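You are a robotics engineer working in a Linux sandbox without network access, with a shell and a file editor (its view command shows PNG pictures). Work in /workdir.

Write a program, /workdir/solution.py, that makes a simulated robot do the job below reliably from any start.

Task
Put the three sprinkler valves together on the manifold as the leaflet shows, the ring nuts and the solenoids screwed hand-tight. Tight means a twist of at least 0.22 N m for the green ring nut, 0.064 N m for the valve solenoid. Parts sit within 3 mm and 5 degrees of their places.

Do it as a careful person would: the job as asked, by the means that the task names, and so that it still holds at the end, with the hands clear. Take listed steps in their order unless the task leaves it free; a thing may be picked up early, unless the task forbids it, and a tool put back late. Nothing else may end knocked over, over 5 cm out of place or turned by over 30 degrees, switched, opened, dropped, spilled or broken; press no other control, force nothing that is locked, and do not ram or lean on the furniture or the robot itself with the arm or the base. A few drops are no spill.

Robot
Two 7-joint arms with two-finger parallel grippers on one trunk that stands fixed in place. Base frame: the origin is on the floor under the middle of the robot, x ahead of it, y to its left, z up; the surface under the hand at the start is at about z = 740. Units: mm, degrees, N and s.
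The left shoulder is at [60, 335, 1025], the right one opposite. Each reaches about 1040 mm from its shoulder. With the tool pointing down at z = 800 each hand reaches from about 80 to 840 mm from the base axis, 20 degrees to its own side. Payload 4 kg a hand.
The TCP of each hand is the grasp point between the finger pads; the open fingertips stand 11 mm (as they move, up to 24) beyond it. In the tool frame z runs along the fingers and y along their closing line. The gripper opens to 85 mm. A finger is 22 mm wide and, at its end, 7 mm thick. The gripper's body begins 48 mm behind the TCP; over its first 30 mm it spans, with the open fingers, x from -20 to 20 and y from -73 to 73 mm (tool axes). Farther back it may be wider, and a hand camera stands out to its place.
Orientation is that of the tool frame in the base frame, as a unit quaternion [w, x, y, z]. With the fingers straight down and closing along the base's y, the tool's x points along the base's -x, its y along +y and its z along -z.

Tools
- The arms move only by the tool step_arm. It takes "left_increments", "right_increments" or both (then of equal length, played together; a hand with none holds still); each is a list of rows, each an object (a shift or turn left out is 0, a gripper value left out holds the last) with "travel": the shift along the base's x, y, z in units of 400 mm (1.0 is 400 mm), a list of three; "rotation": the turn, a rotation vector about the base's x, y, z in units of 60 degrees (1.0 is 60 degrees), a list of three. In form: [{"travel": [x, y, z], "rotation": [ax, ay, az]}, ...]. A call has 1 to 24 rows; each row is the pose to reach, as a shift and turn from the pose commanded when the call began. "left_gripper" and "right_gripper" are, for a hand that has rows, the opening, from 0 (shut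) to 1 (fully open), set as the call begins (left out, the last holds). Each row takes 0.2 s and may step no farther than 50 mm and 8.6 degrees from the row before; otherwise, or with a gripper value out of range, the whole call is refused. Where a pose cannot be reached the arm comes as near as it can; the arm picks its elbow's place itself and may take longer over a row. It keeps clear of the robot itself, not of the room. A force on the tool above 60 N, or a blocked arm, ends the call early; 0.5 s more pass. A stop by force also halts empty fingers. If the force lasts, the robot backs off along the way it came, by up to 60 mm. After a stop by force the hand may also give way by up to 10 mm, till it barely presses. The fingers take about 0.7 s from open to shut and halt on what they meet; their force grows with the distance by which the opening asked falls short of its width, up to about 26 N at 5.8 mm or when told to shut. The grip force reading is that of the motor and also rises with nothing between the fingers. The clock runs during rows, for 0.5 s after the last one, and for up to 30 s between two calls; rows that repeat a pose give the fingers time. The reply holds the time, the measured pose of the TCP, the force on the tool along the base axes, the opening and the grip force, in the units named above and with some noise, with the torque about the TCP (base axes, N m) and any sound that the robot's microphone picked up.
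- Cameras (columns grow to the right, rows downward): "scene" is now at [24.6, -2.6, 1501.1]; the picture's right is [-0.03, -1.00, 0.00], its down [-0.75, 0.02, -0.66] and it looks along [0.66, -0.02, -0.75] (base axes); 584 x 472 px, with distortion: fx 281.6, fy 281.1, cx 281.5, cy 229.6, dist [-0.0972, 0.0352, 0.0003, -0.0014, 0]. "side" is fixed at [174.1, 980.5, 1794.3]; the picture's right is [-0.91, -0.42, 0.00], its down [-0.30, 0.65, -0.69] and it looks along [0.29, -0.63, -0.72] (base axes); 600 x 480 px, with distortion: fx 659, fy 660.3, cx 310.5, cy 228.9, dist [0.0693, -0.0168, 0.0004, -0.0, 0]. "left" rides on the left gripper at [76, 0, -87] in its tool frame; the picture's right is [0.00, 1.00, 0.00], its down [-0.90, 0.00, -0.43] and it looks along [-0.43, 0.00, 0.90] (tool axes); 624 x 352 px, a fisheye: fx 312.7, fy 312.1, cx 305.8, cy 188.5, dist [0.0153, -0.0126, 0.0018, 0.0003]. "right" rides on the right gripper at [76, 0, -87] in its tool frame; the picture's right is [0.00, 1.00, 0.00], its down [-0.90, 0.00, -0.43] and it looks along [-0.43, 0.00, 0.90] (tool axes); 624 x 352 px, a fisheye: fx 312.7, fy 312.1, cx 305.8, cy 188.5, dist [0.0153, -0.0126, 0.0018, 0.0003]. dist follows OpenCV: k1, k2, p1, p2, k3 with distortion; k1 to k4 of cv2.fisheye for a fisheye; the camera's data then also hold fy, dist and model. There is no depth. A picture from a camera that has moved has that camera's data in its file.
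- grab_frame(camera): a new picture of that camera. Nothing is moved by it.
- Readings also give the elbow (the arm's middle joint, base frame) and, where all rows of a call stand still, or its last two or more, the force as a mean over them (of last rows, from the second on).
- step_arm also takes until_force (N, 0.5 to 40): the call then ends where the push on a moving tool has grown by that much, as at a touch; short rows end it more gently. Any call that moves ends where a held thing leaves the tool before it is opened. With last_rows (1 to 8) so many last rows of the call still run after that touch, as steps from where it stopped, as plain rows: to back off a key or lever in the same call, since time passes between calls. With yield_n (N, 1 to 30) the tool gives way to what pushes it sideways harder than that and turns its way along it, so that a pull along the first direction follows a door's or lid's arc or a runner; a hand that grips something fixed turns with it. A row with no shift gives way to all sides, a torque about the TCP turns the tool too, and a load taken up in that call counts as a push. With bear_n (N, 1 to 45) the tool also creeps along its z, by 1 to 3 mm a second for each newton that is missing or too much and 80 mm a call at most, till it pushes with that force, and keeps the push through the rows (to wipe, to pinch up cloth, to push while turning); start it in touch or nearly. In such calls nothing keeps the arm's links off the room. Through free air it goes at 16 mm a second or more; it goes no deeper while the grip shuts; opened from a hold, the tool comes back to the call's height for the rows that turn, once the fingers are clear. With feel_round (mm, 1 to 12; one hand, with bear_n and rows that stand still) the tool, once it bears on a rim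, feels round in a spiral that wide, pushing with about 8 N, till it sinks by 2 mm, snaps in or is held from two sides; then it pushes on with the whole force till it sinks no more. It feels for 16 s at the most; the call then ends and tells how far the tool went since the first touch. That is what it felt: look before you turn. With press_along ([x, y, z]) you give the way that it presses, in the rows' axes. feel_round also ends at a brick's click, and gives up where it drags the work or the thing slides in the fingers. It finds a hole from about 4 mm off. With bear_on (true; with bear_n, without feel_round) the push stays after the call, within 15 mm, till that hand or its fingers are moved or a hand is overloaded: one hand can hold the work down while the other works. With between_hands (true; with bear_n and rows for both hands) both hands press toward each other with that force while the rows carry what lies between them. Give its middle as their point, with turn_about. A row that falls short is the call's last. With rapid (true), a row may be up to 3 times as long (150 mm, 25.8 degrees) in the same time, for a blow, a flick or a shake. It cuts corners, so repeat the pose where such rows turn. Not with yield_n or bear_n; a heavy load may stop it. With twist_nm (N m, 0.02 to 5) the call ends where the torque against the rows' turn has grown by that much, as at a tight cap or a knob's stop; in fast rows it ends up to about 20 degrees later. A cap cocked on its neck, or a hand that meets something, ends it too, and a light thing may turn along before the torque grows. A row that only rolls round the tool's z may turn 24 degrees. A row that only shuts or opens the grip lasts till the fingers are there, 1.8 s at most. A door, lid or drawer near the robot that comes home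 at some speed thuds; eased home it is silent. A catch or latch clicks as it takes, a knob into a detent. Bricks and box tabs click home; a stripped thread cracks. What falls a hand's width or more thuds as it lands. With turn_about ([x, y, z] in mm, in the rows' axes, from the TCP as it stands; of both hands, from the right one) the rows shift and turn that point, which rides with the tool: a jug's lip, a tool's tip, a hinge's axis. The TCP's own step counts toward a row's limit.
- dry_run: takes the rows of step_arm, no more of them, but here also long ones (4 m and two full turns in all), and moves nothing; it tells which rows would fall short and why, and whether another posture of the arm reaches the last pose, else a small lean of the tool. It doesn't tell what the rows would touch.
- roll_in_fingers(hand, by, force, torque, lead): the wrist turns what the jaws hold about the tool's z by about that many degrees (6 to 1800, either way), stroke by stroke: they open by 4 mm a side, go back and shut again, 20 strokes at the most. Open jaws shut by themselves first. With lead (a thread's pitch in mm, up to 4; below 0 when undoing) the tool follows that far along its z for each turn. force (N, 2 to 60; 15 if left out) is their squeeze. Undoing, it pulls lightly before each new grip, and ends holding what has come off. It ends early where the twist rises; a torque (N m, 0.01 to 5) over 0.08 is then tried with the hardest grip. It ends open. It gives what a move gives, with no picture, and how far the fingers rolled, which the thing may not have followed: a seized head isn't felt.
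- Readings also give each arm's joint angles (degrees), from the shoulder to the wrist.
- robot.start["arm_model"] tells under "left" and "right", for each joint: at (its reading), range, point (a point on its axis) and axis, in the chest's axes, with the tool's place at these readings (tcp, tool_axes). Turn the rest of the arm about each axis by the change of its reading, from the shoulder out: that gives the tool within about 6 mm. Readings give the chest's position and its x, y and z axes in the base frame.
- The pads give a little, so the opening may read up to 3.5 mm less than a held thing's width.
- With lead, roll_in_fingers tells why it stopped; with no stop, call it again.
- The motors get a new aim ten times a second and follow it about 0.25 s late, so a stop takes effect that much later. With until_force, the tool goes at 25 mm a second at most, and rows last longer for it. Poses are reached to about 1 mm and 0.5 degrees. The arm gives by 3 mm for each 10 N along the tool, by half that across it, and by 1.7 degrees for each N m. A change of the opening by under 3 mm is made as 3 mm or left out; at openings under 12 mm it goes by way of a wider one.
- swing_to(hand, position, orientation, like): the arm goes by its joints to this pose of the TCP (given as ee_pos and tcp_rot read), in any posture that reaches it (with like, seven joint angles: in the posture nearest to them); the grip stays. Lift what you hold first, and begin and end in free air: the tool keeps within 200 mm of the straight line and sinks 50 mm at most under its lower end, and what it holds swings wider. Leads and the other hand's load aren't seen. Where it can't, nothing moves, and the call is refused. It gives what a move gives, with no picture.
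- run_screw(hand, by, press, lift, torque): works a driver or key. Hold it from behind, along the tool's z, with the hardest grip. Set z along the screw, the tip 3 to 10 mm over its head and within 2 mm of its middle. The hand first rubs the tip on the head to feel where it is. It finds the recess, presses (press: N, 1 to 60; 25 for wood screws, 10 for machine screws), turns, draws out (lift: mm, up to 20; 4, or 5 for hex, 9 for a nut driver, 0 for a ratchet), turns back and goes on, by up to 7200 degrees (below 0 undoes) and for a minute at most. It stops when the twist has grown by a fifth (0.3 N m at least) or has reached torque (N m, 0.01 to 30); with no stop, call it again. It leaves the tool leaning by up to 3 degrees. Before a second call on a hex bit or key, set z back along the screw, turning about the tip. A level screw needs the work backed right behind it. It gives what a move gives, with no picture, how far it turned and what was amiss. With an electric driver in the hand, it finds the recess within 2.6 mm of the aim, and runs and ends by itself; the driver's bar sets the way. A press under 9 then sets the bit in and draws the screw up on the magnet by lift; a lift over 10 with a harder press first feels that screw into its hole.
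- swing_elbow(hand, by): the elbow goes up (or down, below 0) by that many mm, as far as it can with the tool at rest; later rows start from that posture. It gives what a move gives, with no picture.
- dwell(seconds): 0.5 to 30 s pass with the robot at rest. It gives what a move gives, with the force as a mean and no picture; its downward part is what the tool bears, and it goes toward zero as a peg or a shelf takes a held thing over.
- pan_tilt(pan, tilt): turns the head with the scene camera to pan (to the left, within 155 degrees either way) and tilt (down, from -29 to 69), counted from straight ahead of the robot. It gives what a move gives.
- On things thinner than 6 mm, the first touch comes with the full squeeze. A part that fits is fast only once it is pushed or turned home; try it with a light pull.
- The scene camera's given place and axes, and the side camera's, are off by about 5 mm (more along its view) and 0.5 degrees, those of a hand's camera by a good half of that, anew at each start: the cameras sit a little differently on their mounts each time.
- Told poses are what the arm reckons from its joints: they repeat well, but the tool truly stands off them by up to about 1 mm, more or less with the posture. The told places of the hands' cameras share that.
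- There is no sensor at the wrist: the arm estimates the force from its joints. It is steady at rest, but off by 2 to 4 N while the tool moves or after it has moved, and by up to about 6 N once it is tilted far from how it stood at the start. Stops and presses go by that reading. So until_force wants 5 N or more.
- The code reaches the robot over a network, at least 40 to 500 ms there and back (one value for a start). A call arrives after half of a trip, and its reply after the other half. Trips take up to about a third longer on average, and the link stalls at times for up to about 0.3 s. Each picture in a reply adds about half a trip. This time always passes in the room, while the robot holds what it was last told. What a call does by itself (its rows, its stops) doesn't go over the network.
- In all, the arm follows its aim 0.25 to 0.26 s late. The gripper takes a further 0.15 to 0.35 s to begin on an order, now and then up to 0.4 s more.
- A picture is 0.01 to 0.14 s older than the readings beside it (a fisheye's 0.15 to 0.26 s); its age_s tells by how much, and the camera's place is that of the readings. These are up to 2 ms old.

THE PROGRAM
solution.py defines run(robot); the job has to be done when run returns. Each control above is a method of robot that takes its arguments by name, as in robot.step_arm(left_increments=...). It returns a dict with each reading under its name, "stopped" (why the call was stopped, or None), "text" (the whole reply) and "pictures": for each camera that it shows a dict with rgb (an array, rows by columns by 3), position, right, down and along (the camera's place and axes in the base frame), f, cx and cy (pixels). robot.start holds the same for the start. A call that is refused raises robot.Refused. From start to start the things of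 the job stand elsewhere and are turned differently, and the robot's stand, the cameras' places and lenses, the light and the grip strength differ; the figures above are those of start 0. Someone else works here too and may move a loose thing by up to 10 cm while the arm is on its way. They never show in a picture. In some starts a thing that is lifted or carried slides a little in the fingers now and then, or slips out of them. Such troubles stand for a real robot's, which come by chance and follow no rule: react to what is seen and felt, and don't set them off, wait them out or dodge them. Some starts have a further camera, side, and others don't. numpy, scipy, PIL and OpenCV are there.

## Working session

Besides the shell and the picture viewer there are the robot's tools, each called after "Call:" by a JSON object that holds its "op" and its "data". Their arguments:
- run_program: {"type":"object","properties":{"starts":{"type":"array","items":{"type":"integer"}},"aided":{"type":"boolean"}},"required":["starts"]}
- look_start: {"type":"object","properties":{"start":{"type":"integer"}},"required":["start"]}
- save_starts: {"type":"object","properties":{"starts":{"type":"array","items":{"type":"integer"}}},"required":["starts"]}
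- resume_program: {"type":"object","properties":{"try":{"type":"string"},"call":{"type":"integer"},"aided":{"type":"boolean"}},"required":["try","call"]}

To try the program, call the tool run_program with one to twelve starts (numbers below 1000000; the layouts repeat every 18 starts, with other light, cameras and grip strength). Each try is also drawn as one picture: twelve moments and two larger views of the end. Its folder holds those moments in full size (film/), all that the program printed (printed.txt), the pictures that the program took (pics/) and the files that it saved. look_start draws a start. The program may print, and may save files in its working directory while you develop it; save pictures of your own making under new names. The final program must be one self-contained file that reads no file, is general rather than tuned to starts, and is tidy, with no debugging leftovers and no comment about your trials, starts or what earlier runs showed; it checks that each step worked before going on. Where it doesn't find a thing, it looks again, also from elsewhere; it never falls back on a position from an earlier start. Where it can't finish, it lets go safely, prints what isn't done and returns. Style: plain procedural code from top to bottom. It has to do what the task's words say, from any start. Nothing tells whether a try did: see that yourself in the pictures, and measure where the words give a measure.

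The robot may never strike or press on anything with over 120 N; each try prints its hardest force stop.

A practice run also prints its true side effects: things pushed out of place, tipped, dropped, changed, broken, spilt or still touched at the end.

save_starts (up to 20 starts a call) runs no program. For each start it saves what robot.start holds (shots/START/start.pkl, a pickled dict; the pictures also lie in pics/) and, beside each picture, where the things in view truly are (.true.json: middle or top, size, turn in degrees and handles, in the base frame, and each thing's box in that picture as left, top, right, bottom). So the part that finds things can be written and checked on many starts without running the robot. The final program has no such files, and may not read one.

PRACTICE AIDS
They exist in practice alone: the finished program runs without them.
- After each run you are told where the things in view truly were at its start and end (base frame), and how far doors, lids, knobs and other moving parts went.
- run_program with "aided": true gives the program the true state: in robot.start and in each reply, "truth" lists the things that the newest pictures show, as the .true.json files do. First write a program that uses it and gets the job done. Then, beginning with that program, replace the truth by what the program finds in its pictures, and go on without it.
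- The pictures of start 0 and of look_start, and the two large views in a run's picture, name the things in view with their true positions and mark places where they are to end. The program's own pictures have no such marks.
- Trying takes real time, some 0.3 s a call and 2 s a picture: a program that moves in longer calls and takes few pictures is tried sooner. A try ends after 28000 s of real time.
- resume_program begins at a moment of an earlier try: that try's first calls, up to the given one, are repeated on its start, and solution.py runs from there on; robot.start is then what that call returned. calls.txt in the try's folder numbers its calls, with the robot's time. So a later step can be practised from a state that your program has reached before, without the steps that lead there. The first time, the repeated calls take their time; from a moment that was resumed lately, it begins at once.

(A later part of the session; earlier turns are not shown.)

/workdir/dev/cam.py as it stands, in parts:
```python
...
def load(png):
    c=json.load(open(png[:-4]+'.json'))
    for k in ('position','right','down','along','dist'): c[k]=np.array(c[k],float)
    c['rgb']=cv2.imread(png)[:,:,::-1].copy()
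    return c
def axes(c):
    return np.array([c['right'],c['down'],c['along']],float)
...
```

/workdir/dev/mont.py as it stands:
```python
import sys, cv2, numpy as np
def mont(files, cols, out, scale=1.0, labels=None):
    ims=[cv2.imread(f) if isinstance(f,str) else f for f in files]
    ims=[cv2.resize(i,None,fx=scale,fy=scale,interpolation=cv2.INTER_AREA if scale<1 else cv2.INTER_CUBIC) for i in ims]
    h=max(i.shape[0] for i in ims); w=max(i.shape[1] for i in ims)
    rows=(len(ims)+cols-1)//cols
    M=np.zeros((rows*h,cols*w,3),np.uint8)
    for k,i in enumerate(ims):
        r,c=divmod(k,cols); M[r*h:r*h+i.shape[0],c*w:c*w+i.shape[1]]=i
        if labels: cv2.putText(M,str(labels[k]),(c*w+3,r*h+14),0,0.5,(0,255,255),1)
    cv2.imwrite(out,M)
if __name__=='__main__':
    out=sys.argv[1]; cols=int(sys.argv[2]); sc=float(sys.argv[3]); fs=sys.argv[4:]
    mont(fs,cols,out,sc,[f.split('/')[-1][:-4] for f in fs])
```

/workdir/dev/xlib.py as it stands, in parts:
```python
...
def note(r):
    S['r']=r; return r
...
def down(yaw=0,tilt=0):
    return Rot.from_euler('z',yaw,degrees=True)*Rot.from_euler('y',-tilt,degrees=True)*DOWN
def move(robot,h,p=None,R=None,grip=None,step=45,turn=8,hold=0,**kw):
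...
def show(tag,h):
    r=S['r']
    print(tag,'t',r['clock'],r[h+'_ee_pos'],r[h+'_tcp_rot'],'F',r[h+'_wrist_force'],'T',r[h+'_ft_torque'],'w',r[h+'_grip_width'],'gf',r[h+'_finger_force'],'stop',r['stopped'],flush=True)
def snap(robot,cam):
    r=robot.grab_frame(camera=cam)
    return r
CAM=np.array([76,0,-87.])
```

View /workdir/dev/m1.png

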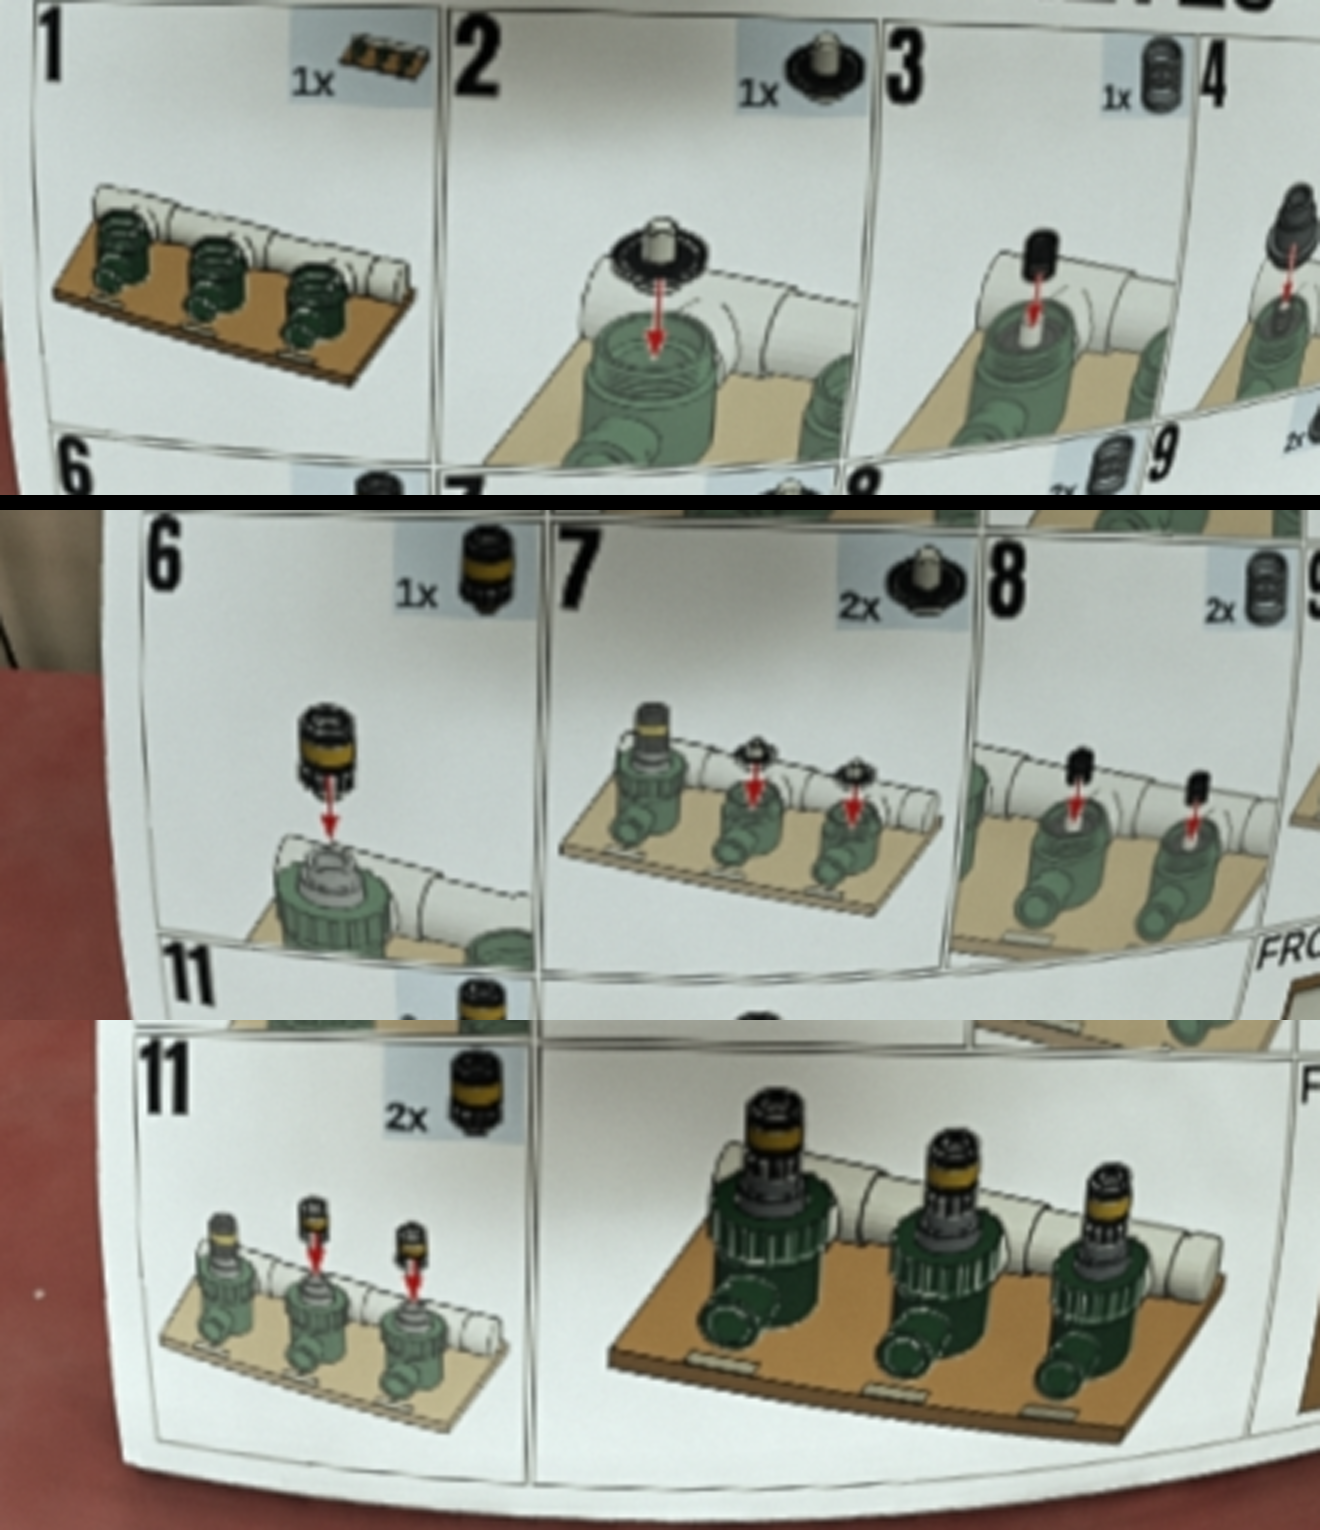

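View /workdir/dev/m2.png

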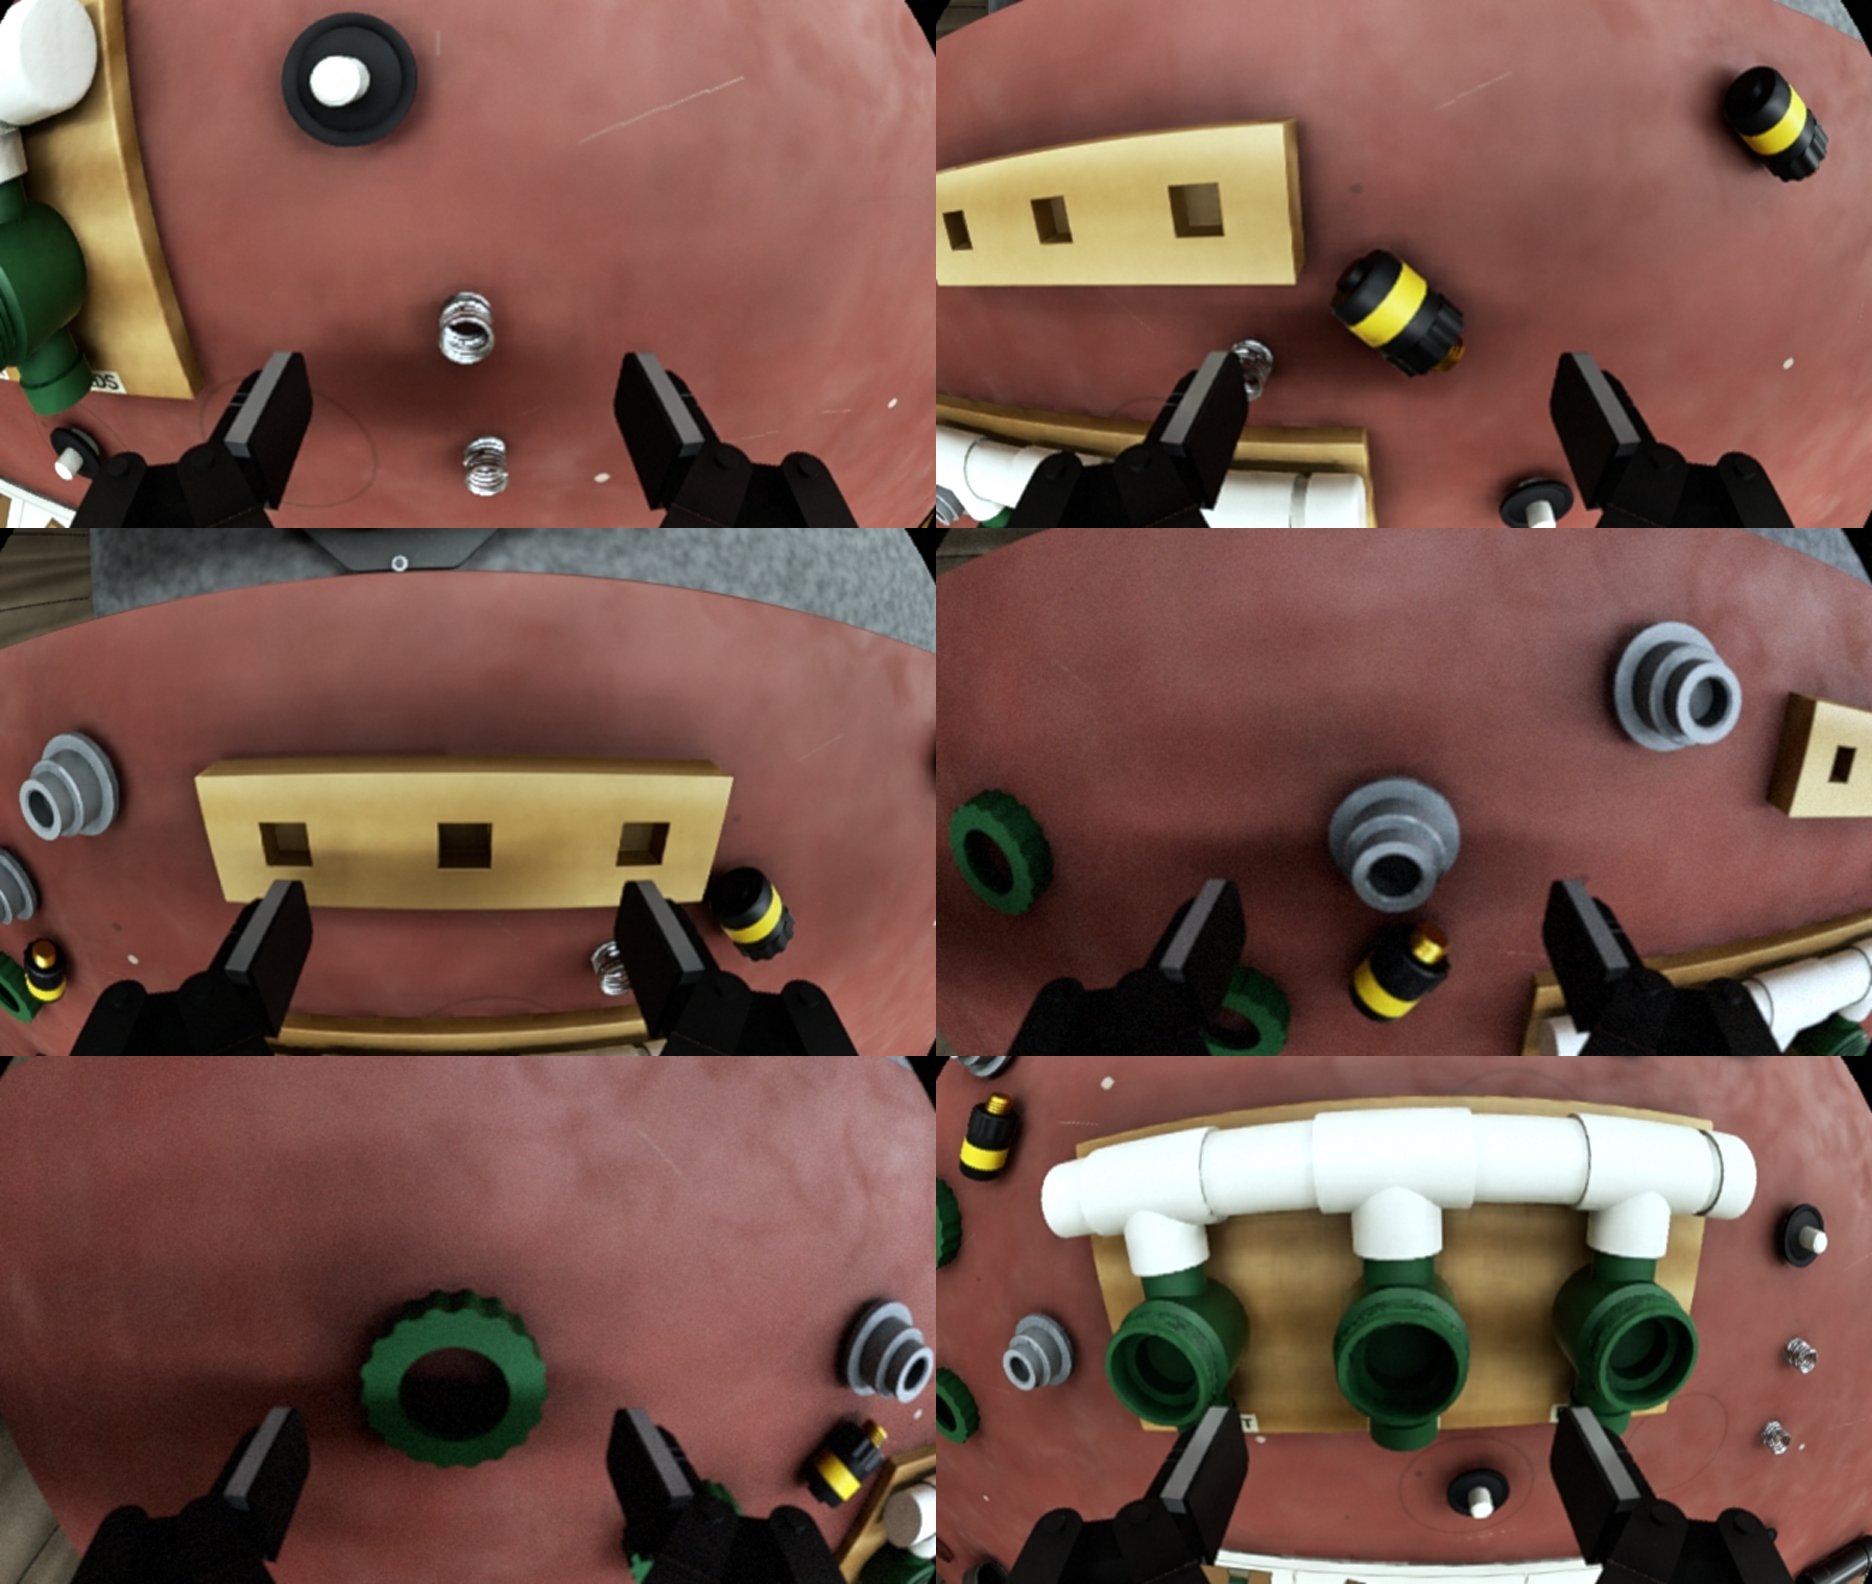

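```bash
cd /workdir; cat > dev/e2.py <<'E'
def look_at(robot,h,target,R,dist):
    along=R.apply([-0.43,0,0.9]); along/=np.linalg.norm(along)
    move(robot,h,np.array(target)-along*dist-R.apply(CAM),R,hold=2); show('view',h); snap(robot,h)
def run(robot):
    note(robot.start)
    h='left'
    move(robot,h,[430,430,900],down())
    for g in (1,0.7,0.35,0.15):
        move(robot,h,[430,430,775],down(),grip=g,hold=5); show('free',h)
        move(robot,h,[430,430,745],down(),step=2,until_force=8); show('touch',h)
        note(robot.dwell(seconds=0.7)); show('touch2',h); snap(robot,h)
    move(robot,h,[430,430,900],down(),grip=0.5)
    # calibration views around the rack
    for z in (850,920):
        for yaw in (0,-60,-120,-170,45):
            move(robot,h,[367,100,z],down(yaw),grip=1,hold=2); show('cal',h); snap(robot,h)
    move(robot,h,[430,200,950],down())
    for yaw,tilt in ((0,0),(0,20),(-90,0),(-170,0)):
        R=down(yaw,tilt)
        move(robot,h,[570,62,930],R); look_at(robot,h,[572,62,806],R,160)
    move(robot,h,[520,200,950],down())
    move(robot,'right',[450,-300,1000],down(60))
    for p,g in (([514,290,778],0.4),([590,322,772],0.5),([404,223,768],0.6)):
        R=down(0 if g<0.6 else 46)
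        move(robot,h,[p[0],p[1],900],R,grip=g); move(robot,h,[p[0],p[1],810],R,hold=2); snap(robot,h)
        move(robot,h,p,R,step=15,hold=2); snap(robot,h)
        move(robot,h,p,R,grip=0,hold=4); show('grip',h); snap(robot,h)
        move(robot,h,[p[0],p[1],950],R); move(robot,h,[450,80,1050],down(90 if g<0.6 else 0),hold=2); show('held',h); snap(robot,h)
        for tilt in (65,100):
            look_at(robot,'right',[450,80,1028],down(90,tilt),165)
        move(robot,'right',[450,-100,1050],down(90,65))
        move(robot,h,[p[0],p[1],950],R); move(robot,h,[p[0],p[1],p[2]+20],R); move(robot,h,[p[0],p[1],p[2]+0.5],R,step=8,hold=2)
        move(robot,h,grip=g,hold=4); move(robot,h,[p[0],p[1],900],R)
    move(robot,'right',[450,-250,1000],down(0))
    move(robot,'left',[450,250,1050],down(-90,65),grip=1)
    h='right'
    for p,g in (([587,-146,782],0.7),([413,-340,765],1)):
        R=down(0)
        move(robot,h,[p[0],p[1],900],R,grip=g); move(robot,h,[p[0],p[1],810],R,hold=2); snap(robot,h)
        move(robot,h,p,R,step=15,hold=2); snap(robot,h)
        move(robot,h,p,R,grip=0,hold=4); show('grip',h); snap(robot,h)
        move(robot,h,[p[0],p[1],950],R); move(robot,h,[450,-80,1050],down(-90),hold=2); show('held',h); snap(robot,h)
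        for tilt in (65,100,120):
            look_at(robot,'left',[450,-80,1025],down(-90,tilt),175)
        move(robot,'left',[450,130,1050],down(-90,65))
        move(robot,h,[p[0],p[1],950],R); move(robot,h,[p[0],p[1],p[2]+20],R); move(robot,h,[p[0],p[1],p[2]+0.5],R,step=8,hold=2)
        move(robot,h,grip=g,hold=4); move(robot,h,[p[0],p[1],900],R)
E
cat dev/xlib.py dev/e2.py > solution.py
```

```text
(no output)
```

Call:
{"op": "run_program", "data": {"starts": [0]}}

```text
start 0: the program ran to its end; ended at 269 s after 159 calls; force stops 0; side effects: none; picture: runs/004_start0/film.png
truly, at the start (base frame, mm): sprinkler manifold middle [551.0, 62.0, 773.0], turned 92.0 degrees; valve diaphragm middle [514.0, 290.0, 753.0], turned -30.0 degrees; valve spring middle [590.0, 322.0, 749.0], turned -148.0 degrees; valve bonnet middle [345.0, -60.0, 756.0], turned -176.0 degrees; valve diaphragm middle [781.0, 388.0, 753.0], turned 146.0 degrees; valve spring middle [430.0, 165.0, 749.0], turned 166.0 degrees; valve bonnet middle [403.0, -154.0, 756.0], turned -100.0 degrees; valve diaphragm middle [678.0, 109.0, 753.0], turned -14.0 degrees; valve spring middle [656.0, 330.0, 749.0], turned 119.0 degrees; valve bonnet middle [587.0, -146.0, 756.0], turned 110.0 degrees; green ring nut middle [500.0, -233.0, 749.0], turned 78.0 degrees; valve solenoid middle [461.0, -151.0, 754.0], turned -124.0 degrees; green ring nut middle [413.0, -340.0, 749.0], turned 122.0 degrees; valve solenoid middle [404.0, 223.0, 754.0], turned -44.0 degrees; green ring nut middle [636.0, -281.0, 749.0], turned -90.0 degrees; valve solenoid middle [330.0, 359.0, 754.0], turned -30.0 degrees
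truly, at the end (base frame, mm): sprinkler manifold middle [551.0, 62.0, 773.0], turned 92.0 degrees; valve diaphragm middle [514.0, 290.0, 753.0], turned -31.0 degrees; valve spring middle [590.0, 322.0, 749.0], turned -145.0 degrees; valve bonnet middle [345.0, -60.0, 756.0], turned -176.0 degrees; valve diaphragm middle [781.0, 388.0, 753.0], turned 146.0 degrees; valve spring middle [430.0, 165.0, 749.0], turned 166.0 degrees; valve bonnet middle [403.0, -154.0, 756.0], turned -100.0 degrees; valve diaphragm middle [678.0, 109.0, 753.0], turned -14.0 degrees; valve spring middle [656.0, 330.0, 749.0], turned 119.0 degrees; valve bonnet middle [587.0, -145.0, 756.0], turned 109.0 degrees; green ring nut middle [500.0, -233.0, 749.0], turned 78.0 degrees; valve solenoid middle [461.0, -151.0, 754.0], turned -124.0 degrees; green ring nut middle [413.0, -340.0, 749.0], turned 123.0 degrees; valve solenoid middle [417.0, 209.0, 754.0], turned -44.0 degrees; green ring nut middle [636.0, -281.0, 749.0], turned -90.0 degrees; valve solenoid middle [330.0, 359.0, 754.0], turned -30.0 degrees
42, 0.05, -0.28] w 85.2 gf 0.1 stop None
view t 112.4 [450.0, 6.7, 1055.4] [0.363, -0.595, 0.618, 0.364] F [-1.0, -2.6, -2.9] T [0.38, 0.05, -0.37] w 85.2 gf 0.0 stop None
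grip t 132.8 [589.8, 321.8, 772.0] [-0.003, 0.001, 1.0, 0.0] F [-0.1, 0.8, 1.6] T [0.1, 0.21, 0.14] w 17.1 gf 25.9 stop None
held t 139.5 [449.7, 80.0, 1049.9] [0.001, -0.706, 0.708, 0.001] F [0.0, -1.5, 1.0] T [0.24, 0.05, -0.13] w 17.1 gf 25.4 stop None
view t 141.2 [449.9, 3.6, 1053.4] [0.363, -0.592, 0.618, 0.368] F [-1.1, -2.3, -4.1] T [0.43, 0.11, -0.23] w 85.2 gf 0.0 stop None
view t 142.9 [449.8, 3.4, 1051.7] [0.363, -0.592, 0.618, 0.368] F [-1.0, -2.0, -3.7] T [0.45, 0.11, -0.26] w 85.2 gf 0.1 stop None
grip t 167.0 [404.6, 223.1, 767.1] [0.001, -0.39, 0.921, 0.0] F [-1.0, 1.0, 3.1] T [-0.18, -0.13, 0.06] w 27.6 gf 25.9 stop None
held t 172.8 [449.7, 79.6, 1050.0] [0.002, 0.002, 1.0, 0.002] F [-1.1, 0.2, 0.6] T [-0.02, -0.07, 0.0] w 27.6 gf 25.8 stop None
view t 174.5 [449.3, -0.4, 1051.3] [0.363, -0.587, 0.62, 0.372] F [-1.0, -2.3, -3.0] T [0.34, 0.19, -0.3] w 85.2 gf 0.1 stop None
view t 176.1 [449.2, 0.4, 1051.4] [0.366, -0.586, 0.618, 0.375] F [-0.7, -2.4, -2.9] T [0.39, 0.16, -0.25] w 85.2 gf 0.1 stop None
grip t 206.7 [587.9, -144.9, 781.8] [-0.001, -0.001, 1.0, 0.0] F [0.5, -1.8, 2.5] T [0.2, 0.1, 0.04] w 32.9 gf 25.9 stop None
held t 214.1 [449.9, -80.2, 1050.7] [-0.001, 0.706, 0.708, -0.002] F [-0.1, -0.8, -0.7] T [0.07, 0.02, -0.01] w 32.9 gf 25.9 stop None
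view t 216.9 [446.8, 38.2, 1052.4] [0.377, 0.582, 0.615, -0.375] F [-1.1, 0.2, 0.7] T [0.31, 0.28, 0.47] w 85.2 gf 0.0 stop None
view t 218.6 [445.7, 37.8, 1052.1] [0.384, 0.576, 0.614, -0.378] F [-2.1, 0.4, 0.5] T [0.42, 0.07, 0.54] w 85.2 gf 0.0 stop None
view t 220.3 [445.3, 36.4, 1050.9] [0.386, 0.572, 0.614, -0.383] F [-1.7, 2.1, 1.2] T [0.44, 0.27, 0.49] w 85.2 gf 0.1 stop None
grip t 244.4 [412.4, -340.5, 765.2] [0.0, 0.002, 1.0, -0.001] F [1.7, 0.9, 1.6] T [-0.1, 0.1, 0.09] w 58.0 gf 26.3 stop None
held t 250.6 [450.2, -80.5, 1049.5] [-0.001, 0.705, 0.709, 0.002] F [0.2, -0.9, -1.1] T [0.01, 0.12, -0.06] w 58.0 gf 25.5 stop None
view t 252.3 [444.3, 36.8, 1052.6] [0.382, 0.577, 0.613, -0.382] F [-2.7, 2.0, 1.3] T [0.43, 0.09, 0.56] w 85.2 gf 0.0 stop None
view t 253.9 [443.1, 36.1, 1052.2] [0.386, 0.574, 0.609, -0.387] F [-1.7, 1.7, 1.5] T [0.55, 0.11, 0.44] w 85.2 gf 0.1 stop None
view t 255.5 [442.3, 35.2, 1051.4] [0.393, 0.568, 0.609, -0.39] F [-0.5, 1.9, 0.2] T [0.48, 0.31, 0.43] w 85.2 gf 0.1 stop None
```

```bash
cd /workdir; grep -E "^(free|touch|cal|grip)" runs/004_start0/printed.txt | cut -c1-150; ls runs/004_start0/pics/*.png | xargs -n1 basename | tr '\n' ' '
```

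```text
free t 4.8 [429.6, 430.0, 775.5] [0.0, -0.001, 1.0, 0.0] F [-2.2, -0.1, 2.6] T [0.21, -0.23, -0.17] w 85.2 gf 0.1 stop None
touch t 9.0 [430.6, 429.8, 750.9] [0.0, 0.004, 1.0, 0.0] F [-2.1, 1.4, 1.3] T [-0.12, -0.31, -0.15] w 85.2 gf 0.1 stop stopped in row 16 (left hand): 
touch2 t 10.5 [430.4, 429.8, 750.9] [0.0, 0.004, 1.0, 0.0] F [-2.4, 1.2, 0.9] T [-0.11, -0.3, -0.17] w 85.2 gf 0.2 stop None
free t 13.2 [429.5, 429.7, 774.5] [0.0, -0.001, 1.0, 0.0] F [-2.2, 0.0, 1.3] T [0.06, -0.4, 0.03] w 59.2 gf 0.0 stop None
touch t 16.4 [429.9, 430.7, 759.1] [0.0, -0.001, 1.0, 0.0] F [-1.7, 0.8, 2.7] T [0.1, -0.04, -0.05] w 59.2 gf 1.0 stop stopped in row 12 (left hand): 
touch2 t 18.0 [429.9, 430.7, 759.1] [0.0, -0.001, 1.0, 0.0] F [-1.9, 0.8, 1.9] T [0.1, -0.01, -0.08] w 59.2 gf 0.6 stop None
free t 20.7 [430.8, 430.1, 774.6] [0.0, -0.001, 1.0, 0.0] F [-0.8, 2.1, 0.5] T [-0.24, -0.02, 0.0] w 29.1 gf 0.0 stop None
touch t 23.4 [430.2, 429.9, 763.7] [0.0, -0.001, 1.0, 0.0] F [-0.8, 1.7, 2.4] T [-0.18, -0.09, 0.0] w 29.4 gf 0.0 stop stopped in row 9 (left hand): t
touch2 t 25.0 [430.2, 430.0, 763.7] [0.0, -0.001, 1.0, 0.0] F [-0.7, 1.7, 1.7] T [-0.19, -0.08, 0.0] w 29.1 gf 0.1 stop None
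free t 27.6 [429.9, 429.5, 774.9] [0.0, -0.001, 1.0, 0.0] F [-0.9, 1.2, 0.4] T [-0.1, 0.13, -0.07] w 12.4 gf 0.1 stop None
touch t 30.0 [429.9, 429.9, 764.1] [-0.001, -0.001, 1.0, 0.0] F [-1.6, -0.1, 3.2] T [0.11, -0.03, 0.04] w 12.4 gf 0.1 stop stopped in row 7 (left hand
touch2 t 31.6 [430.0, 430.1, 764.1] [0.0, -0.001, 1.0, 0.0] F [-1.1, 0.1, 2.4] T [0.1, -0.02, 0.04] w 12.4 gf 0.1 stop None
cal t 36.8 [367.0, 99.6, 849.7] [-0.001, 0.002, 1.0, 0.0] F [-1.2, 0.2, 1.7] T [-0.04, -0.07, -0.04] w 85.2 gf 0.0 stop None
cal t 40.2 [367.5, 100.3, 850.7] [0.001, 0.497, 0.868, -0.002] F [-1.6, 2.0, -0.3] T [-0.3, -0.04, -0.1] w 85.2 gf 0.0 stop None
cal t 43.6 [365.8, 100.7, 849.6] [0.001, 0.816, 0.578, 0.0] F [-1.9, -0.7, 2.6] T [0.12, -0.3, -0.07] w 85.2 gf 0.0 stop None
cal t 45.2 [364.5, 100.2, 849.9] [0.001, 0.819, 0.574, 0.001] F [-1.7, 0.4, 0.6] T [-0.04, -0.18, -0.16] w 85.2 gf 0.0 stop None
cal t 51.0 [367.4, 100.4, 850.8] [-0.001, -0.384, 0.924, 0.002] F [-0.2, 0.9, 3.8] T [-0.15, 0.26, -0.01] w 85.2 gf 0.1 stop None
cal t 54.0 [366.8, 99.2, 919.7] [-0.001, 0.001, 1.0, 0.001] F [-0.5, 1.2, 2.3] T [-0.12, 0.0, -0.01] w 85.2 gf 0.1 stop None
cal t 57.5 [367.3, 100.1, 919.4] [-0.001, 0.502, 0.865, -0.002] F [-0.9, -0.4, 1.0] T [0.13, -0.18, 0.06] w 85.2 gf 0.0 stop None
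cal t 60.4 [366.2, 100.4, 919.9] [0.0, 0.811, 0.585, -0.002] F [-2.1, 0.4, 1.2] T [-0.13, -0.16, -0.02] w 85.2 gf 0.1 stop None
cal t 62.2 [364.8, 100.1, 920.0] [0.001, 0.813, 0.582, -0.001] F [-0.4, 0.8, 1.2] T [-0.12, 0.09, 0.0] w 85.2 gf 0.0 stop None
cal t 68.0 [367.6, 100.2, 920.0] [0.0, -0.383, 0.924, 0.002] F [-1.7, 0.3, 1.9] T [0.02, -0.2, -0.16] w 85.2 gf 0.1 stop None
grip t 101.0 [514.0, 290.2, 778.5] [0.0, -0.004, 1.0, 0.0] F [-0.9, 0.9, 1.7] T [-0.04, 0.01, 0.0] w 12.1 gf 26.2 stop None
grip t 132.8 [589.8, 321.8, 772.0] [-0.003, 0.001, 1.0, 0.0] F [-0.1, 0.8, 1.6] T [0.1, 0.21, 0.14] w 17.1 gf 25.9 stop None
grip t 167.0 [404.6, 223.1, 767.1] [0.001, -0.39, 0.921, 0.0] F [-1.0, 1.0, 3.1] T [-0.18, -0.13, 0.06] w 27.6 gf 25.9 stop None
grip t 206.7 [587.9, -144.9, 781.8] [-0.001, -0.001, 1.0, 0.0] F [0.5, -1.8, 2.5] T [0.2, 0.1, 0.04] w 32.9 gf 25.9 stop None
grip t 244.4 [412.4, -340.5, 765.2] [0.0, 0.002, 1.0, -0.001] F [1.7, 0.9, 1.6] T [-0.1, 0.1, 0.09] w 58.0 gf 26.3 stop None
000_left.png 000_right.png 000_scene.png 000_side.png 006_left.png 011_left.png 016_left.png 021_left.png 025_left.png 027_left.png 030_left.png 032_left.png 035_left.png 037_left.png 040_left.png 042_left.png 044_left.png 048_left.png 053_left.png 056_left.png 060_left.png 063_left.png 070_left.png 072_left.png 074_left.png 079_left.png 081_right.png 083_right.png 095_left.png 097_left.png 099_left.png 103_left.png 106_right.png 108_right.png 119_left.png 121_left.png 123_left.png 127_left.png 129_right.png 131_right.png 144_right.png 147_right.png 149_right.png 153_right.png 155_left.png 157_left.png 159_left.png 169_right.png 172_right.png 174_right.png 177_right.png 179_left.png 182_left.png 184_left.png 
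```

```bash
cd /workdir; python3 - <<'E'
import sys; sys.path.insert(0,'dev')
from mont import mont
import cv2
R='runs/004_start0/pics/'
def crop(n,x0,y0,x1,y1,s=2.5,rot=True):
    i=cv2.imread(R+n+'.png')[y0:y1,x0:x1]
    i=cv2.resize(i,None,fx=s,fy=s,interpolation=cv2.INTER_CUBIC)
    i=(255*(i/255.)**0.6).astype('uint8')
    return i[::-1,::-1].copy() if rot else i
ns=['081_right','106_right','129_right','155_left','179_left']
ms=['079_left','103_left','127_left','153_right','177_right']
mont([crop(n,236,120,376,260) for n in ns]+[crop(n,206,152,416,352,1.67) for n in ms],5,'dev/m1.png',1,ns+ms)
E
```

```text
(no output)
```

View /workdir/dev/m1.png

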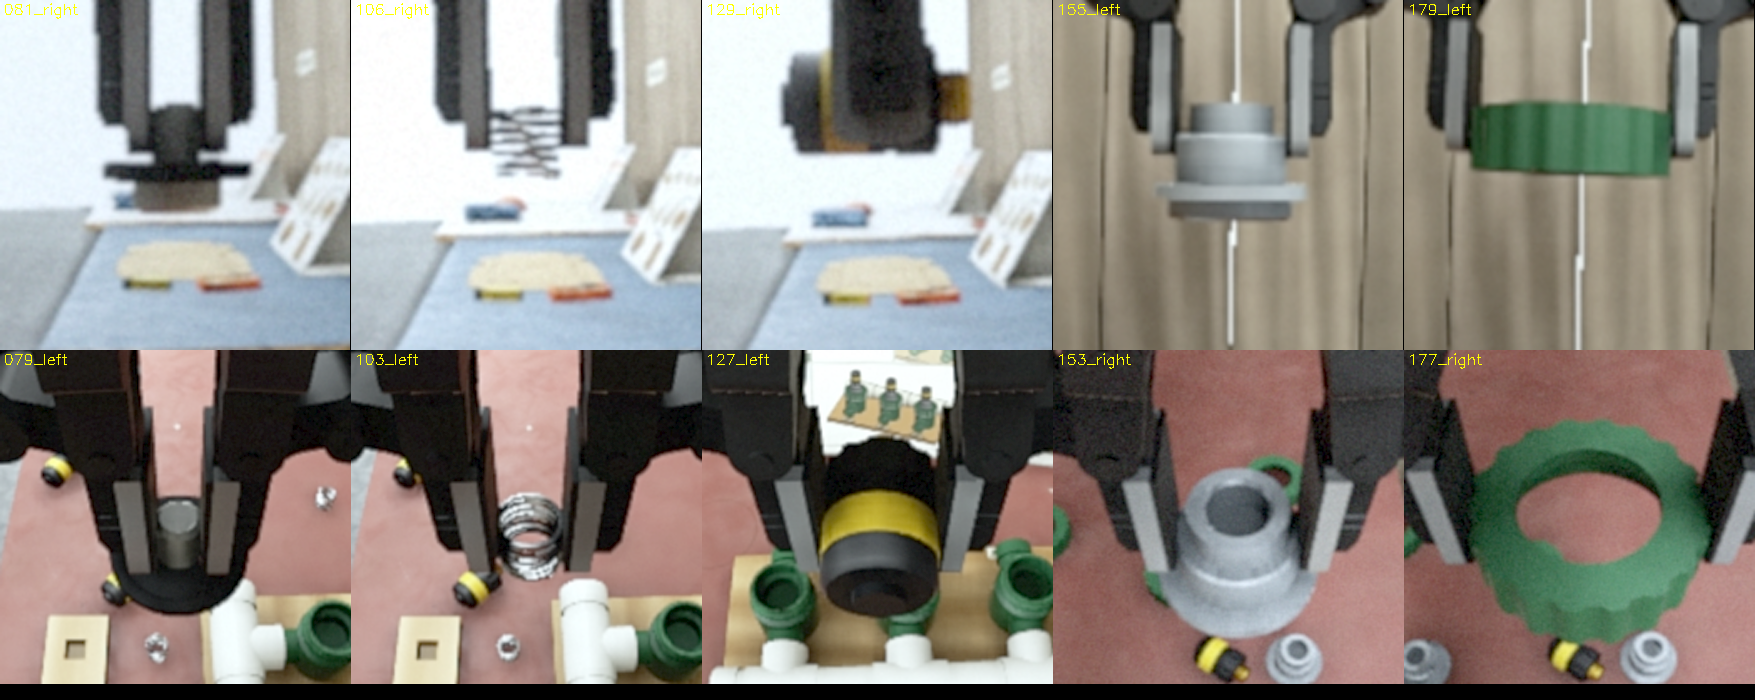

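```bash
cd /workdir; python3 - <<'E'
import pickle,numpy as np
from scipy.spatial.transform import Rotation as Rot
np.set_printoptions(precision=3,suppress=True,linewidth=200)
for i in range(0,18,2):
    d=pickle.load(open(f'shots/{i}/start.pkl','rb'))
    for h in ('left','right'):
        c=d['pictures'][h]; q=d[h+'_tcp_rot']; R=Rot.from_quat([q[1],q[2],q[3],q[0]])
        print(i,h,R.inv().apply(c['position']-d[h+'_ee_pos']),R.inv().apply(c['along']),R.inv().apply(c['right']),c['f'],c['fy'],c['cx'],c['cy'],c['dist'],c['rgb'].shape)
    c=d['pictures']['scene']; print('   scene',c['f'],c['cx'],c['cy'],c['rgb'].shape,c['position'])
d=pickle.load(open(f'shots/0/start.pkl','rb'))
import cv2
print(np.abs(d['pictures']['left']['rgb'].astype(int)-cv2.imread('shots/0/pics/000_left.png')[:,:,::-1]).max())
E
python3 - <<'E'
import sys; sys.path.insert(0,'/workdir/dev')
from mont import mont
R='/workdir/runs/004_start0/pics/'
ns=['025_left','027_left','030_left','053_left','056_left','060_left']
mont([R+n+'.png' for n in ns],3,'/workdir/dev/m1.png',1,ns)
E
```

```text
0 left [ 76.801  -0.246 -87.7  ] [-0.431 -0.     0.903] [-0.001  1.    -0.   ] 312.7 312.1 305.8 188.5 [ 0.015 -0.013  0.002  0.   ] (352, 624, 3)
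0 right [ 75.527  -0.327 -86.552] [-0.431 -0.002  0.902] [-0.001  1.     0.002] 312.7 312.1 305.8 188.5 [ 0.015 -0.013  0.002  0.   ] (352, 624, 3)
   scene 281.6 281.5 229.6 (472, 584, 3) [  24.6   -2.6 1501.1]
2 left [ 76.8  -0.2 -87.3] [-0.43  -0.001  0.903] [-0.     1.     0.001] 312.7 312.1 305.8 188.5 [ 0.015 -0.013  0.002  0.   ] (352, 624, 3)
2 right [ 76.027  -0.4   -86.452] [-0.43  -0.001  0.903] [-0.001  1.     0.001] 312.7 312.1 305.8 188.5 [ 0.015 -0.013  0.002  0.   ] (352, 624, 3)
   scene 331.6 281.5 229.6 (472, 584, 3) [  11.3   10.4 1485.9]
4 left [ 76.425   0.7   -87.653] [-0.428  0.002  0.904] [ 0.001  1.    -0.001] 312.7 312.1 305.8 188.5 [ 0.015 -0.013  0.002  0.   ] (352, 624, 3)
4 right [ 77.2    -0.146 -86.3  ] [-0.429  0.001  0.903] [-0.     1.    -0.001] 312.7 312.1 305.8 188.5 [ 0.015 -0.013  0.002  0.   ] (352, 624, 3)
   scene 250.4 281.5 229.6 (472, 584, 3) [  14.4   16.  1490.3]
6 left [ 76.6   0.2 -87.6] [-0.43   0.002  0.903] [ 0.002  1.    -0.001] 312.7 312.1 305.8 188.5 [ 0.015 -0.013  0.002  0.   ] (352, 624, 3)
6 right [ 76.127  -0.7   -86.752] [-0.429  0.002  0.903] [ 0.002  1.    -0.001] 312.7 312.1 305.8 188.5 [ 0.015 -0.013  0.002  0.   ] (352, 624, 3)
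   scene 295.6 281.5 229.6 (472, 584, 3) [  16.4   21.9 1494.4]
8 left [ 76.399   0.353 -87.1  ] [-0.43  -0.     0.903] [-0.  1.  0.] 312.7 312.1 305.8 188.5 [ 0.015 -0.013  0.002  0.   ] (352, 624, 3)
8 right [ 76.927   0.454 -86.154] [-0.43   0.     0.903] [-0.  1. -0.] 312.7 312.1 305.8 188.5 [ 0.015 -0.013  0.002  0.   ] (352, 624, 3)
   scene 338.0 281.5 229.6 (472, 584, 3) [  26.7    0.8 1504.5]
10 left [ 75.923   0.752 -87.652] [-0.43   0.     0.903] [-0.  1. -0.] 312.7 312.1 305.8 188.5 [ 0.015 -0.013  0.002  0.   ] (352, 624, 3)
10 right [ 77.2  -0.1 -86.3] [-0.432  0.001  0.902] [ 0.001  1.    -0.   ] 312.7 312.1 305.8 188.5 [ 0.015 -0.013  0.002  0.   ] (352, 624, 3)
   scene 299.8 281.5 229.6 (472, 584, 3) [  16.5    3.1 1490.6]
12 left [ 75.8   0.2 -87.5] [-0.431 -0.001  0.902] [-0.001  1.     0.001] 312.7 312.1 305.8 188.5 [ 0.015 -0.013  0.002  0.   ] (352, 624, 3)
12 right [ 76.5   0.5 -86.2] [-0.43  -0.001  0.903] [-0.001  1.     0.001] 312.7 312.1 305.8 188.5 [ 0.015 -0.013  0.002  0.   ] (352, 624, 3)
   scene 267.9 281.5 229.6 (472, 584, 3) [  16.7   24.6 1495.9]
14 left [ 75.875   0.    -87.248] [-0.432 -0.001  0.902] [0.001 1.    0.001] 312.7 312.1 305.8 188.5 [ 0.015 -0.013  0.002  0.   ] (352, 624, 3)
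14 right [ 76.628   0.319 -86.353] [-0.43  -0.001  0.903] [0.001 1.    0.002] 312.7 312.1 305.8 188.5 [ 0.015 -0.013  0.002  0.   ] (352, 624, 3)
   scene 323.0 281.5 229.6 (472, 584, 3) [  12.1    4.4 1486.1]
16 left [ 75.901  -0.523 -87.399] [-0.431 -0.001  0.902] [-0.001  1.     0.001] 312.7 312.1 305.8 188.5 [ 0.015 -0.013  0.002  0.   ] (352, 624, 3)
16 right [ 76.299   0.653 -86.2  ] [-0.43  -0.001  0.903] [-0.001  1.     0.001] 312.7 312.1 305.8 188.5 [ 0.015 -0.013  0.002  0.   ] (352, 624, 3)
   scene 296.5 281.5 229.6 (472, 584, 3) [   2.4   12.1 1478.5]
0
```

View /workdir/dev/m1.png

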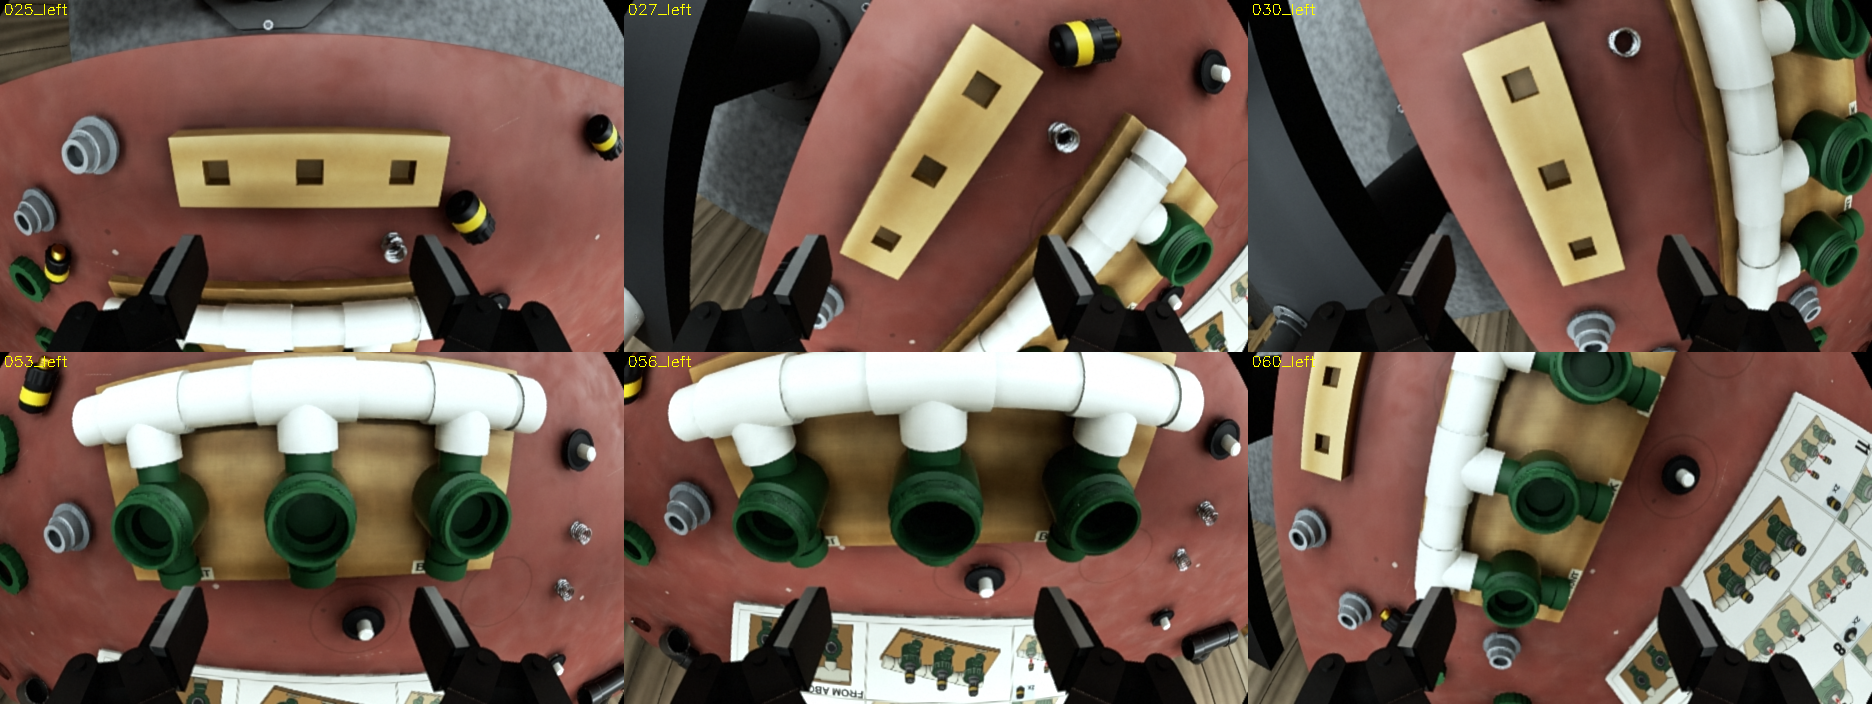

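```bash
cd /workdir; python3 - <<'E'
import sys,re,glob; sys.path.insert(0,'dev')
from cam import *
from scipy.spatial.transform import Rotation as Rot
np.set_printoptions(precision=2,suppress=True,linewidth=200)
L=[l for l in open('runs/004_start0/printed.txt') if l.startswith(('cal','touch2'))]
ns=[6,11,16,21,25,27,30,32,35,37,40,42,44,48]
a=np.radians(25.5)
M=np.array([[0,1,0],[-np.cos(a),0,-np.sin(a)],[-np.sin(a),0,np.cos(a)]])
for l,n in zip(L,ns):
    p,q=[np.array(eval(x)) for x in re.findall(r'\[[^\]]*\]',l)[:2]]
    c=load(f'runs/004_start0/pics/{n:03d}_left.png'); R=Rot.from_quat([q[1],q[2],q[3],q[0]])
    Rc=Rot.from_matrix(axes(c).T@M)
    print(n,p,R.inv().apply(c['position']-p),Rc.inv().apply(c['position']-p),np.degrees((R.inv()*Rc).as_rotvec()),np.degrees((Rc*Rot.from_matrix(np.diag([-1.,1,-1]))).as_euler('zyx')))
E
```

```text
6 [430.4 429.8 750.9] [ 76.4   -0.61 -87.5 ] [ 76.32  -0.64 -87.57] [ 0.02 -0.05 -0.  ] [-0.46 -0.05 -0.02]
11 [429.9 430.7 759.1] [ 76.7   -0.35 -87.5 ] [ 76.73  -0.49 -87.47] [0.03 0.02 0.07] [ 0.04  0.02 -0.03]
16 [430.2 430.  763.7] [ 76.7   -0.55 -87.7 ] [ 76.73  -0.67 -87.67] [0.03 0.02 0.05] [ 0.06  0.02 -0.03]
21 [430.  430.1 764.1] [ 76.6   -0.15 -87.9 ] [ 76.65  -0.27 -87.86] [0.01 0.03 0.08] [ 0.04  0.03 -0.01]
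25 [367.   99.6 849.7] [ 76.38  -0.01 -87.85] [ 76.33  -0.1  -87.89] [ 0.02 -0.03  0.04] [-0.27  0.08 -0.02]
27 [367.5 100.3 850.7] [ 76.47  -0.48 -87.48] [ 76.39  -0.33 -87.56] [-0.09 -0.05 -0.  ] [-59.59  -0.09  -0.25]
30 [365.8 100.7 849.6] [ 75.35  -0.21 -87.69] [ 75.48  -0.25 -87.58] [-0.07  0.08  0.11] [-109.49   -0.16   -0.04]
32 [364.5 100.2 849.9] [ 76.08  -0.12 -87.36] [ 76.06  -0.12 -87.38] [-0.02 -0.02  0.02] [-109.97   -0.18   -0.05]
35 [367.4 100.4 850.8] [ 76.89   0.22 -87.28] [ 76.97  -0.03 -87.21] [0.1  0.05 0.07] [45.07  0.16  0.06]
37 [366.8  99.2 919.7] [ 76.27  -0.18 -87.45] [ 76.19  -0.19 -87.52] [ 0.03 -0.06 -0.02] [-0.1   0.06  0.09]
40 [367.3 100.1 919.4] [ 76.18  -0.73 -87.72] [ 76.11  -0.68 -87.78] [-0.01 -0.05 -0.03] [-60.23   0.18  -0.18]
42 [366.2 100.4 919.9] [ 75.52  -0.43 -87.84] [ 75.67  -0.21 -87.72] [-0.12  0.1  -0.03] [-108.36    0.04   -0.08]
44 [364.8 100.1 920. ] [ 75.91   0.31 -87.91] [ 76.03   0.27 -87.8 ] [-0.01  0.08  0.04] [-108.84   -0.01   -0.09]
48 [367.6 100.2 920. ] [ 77.01   0.01 -87.52] [ 77.02  -0.12 -87.51] [0.01 0.   0.08] [44.95  0.08  0.2 ]
```

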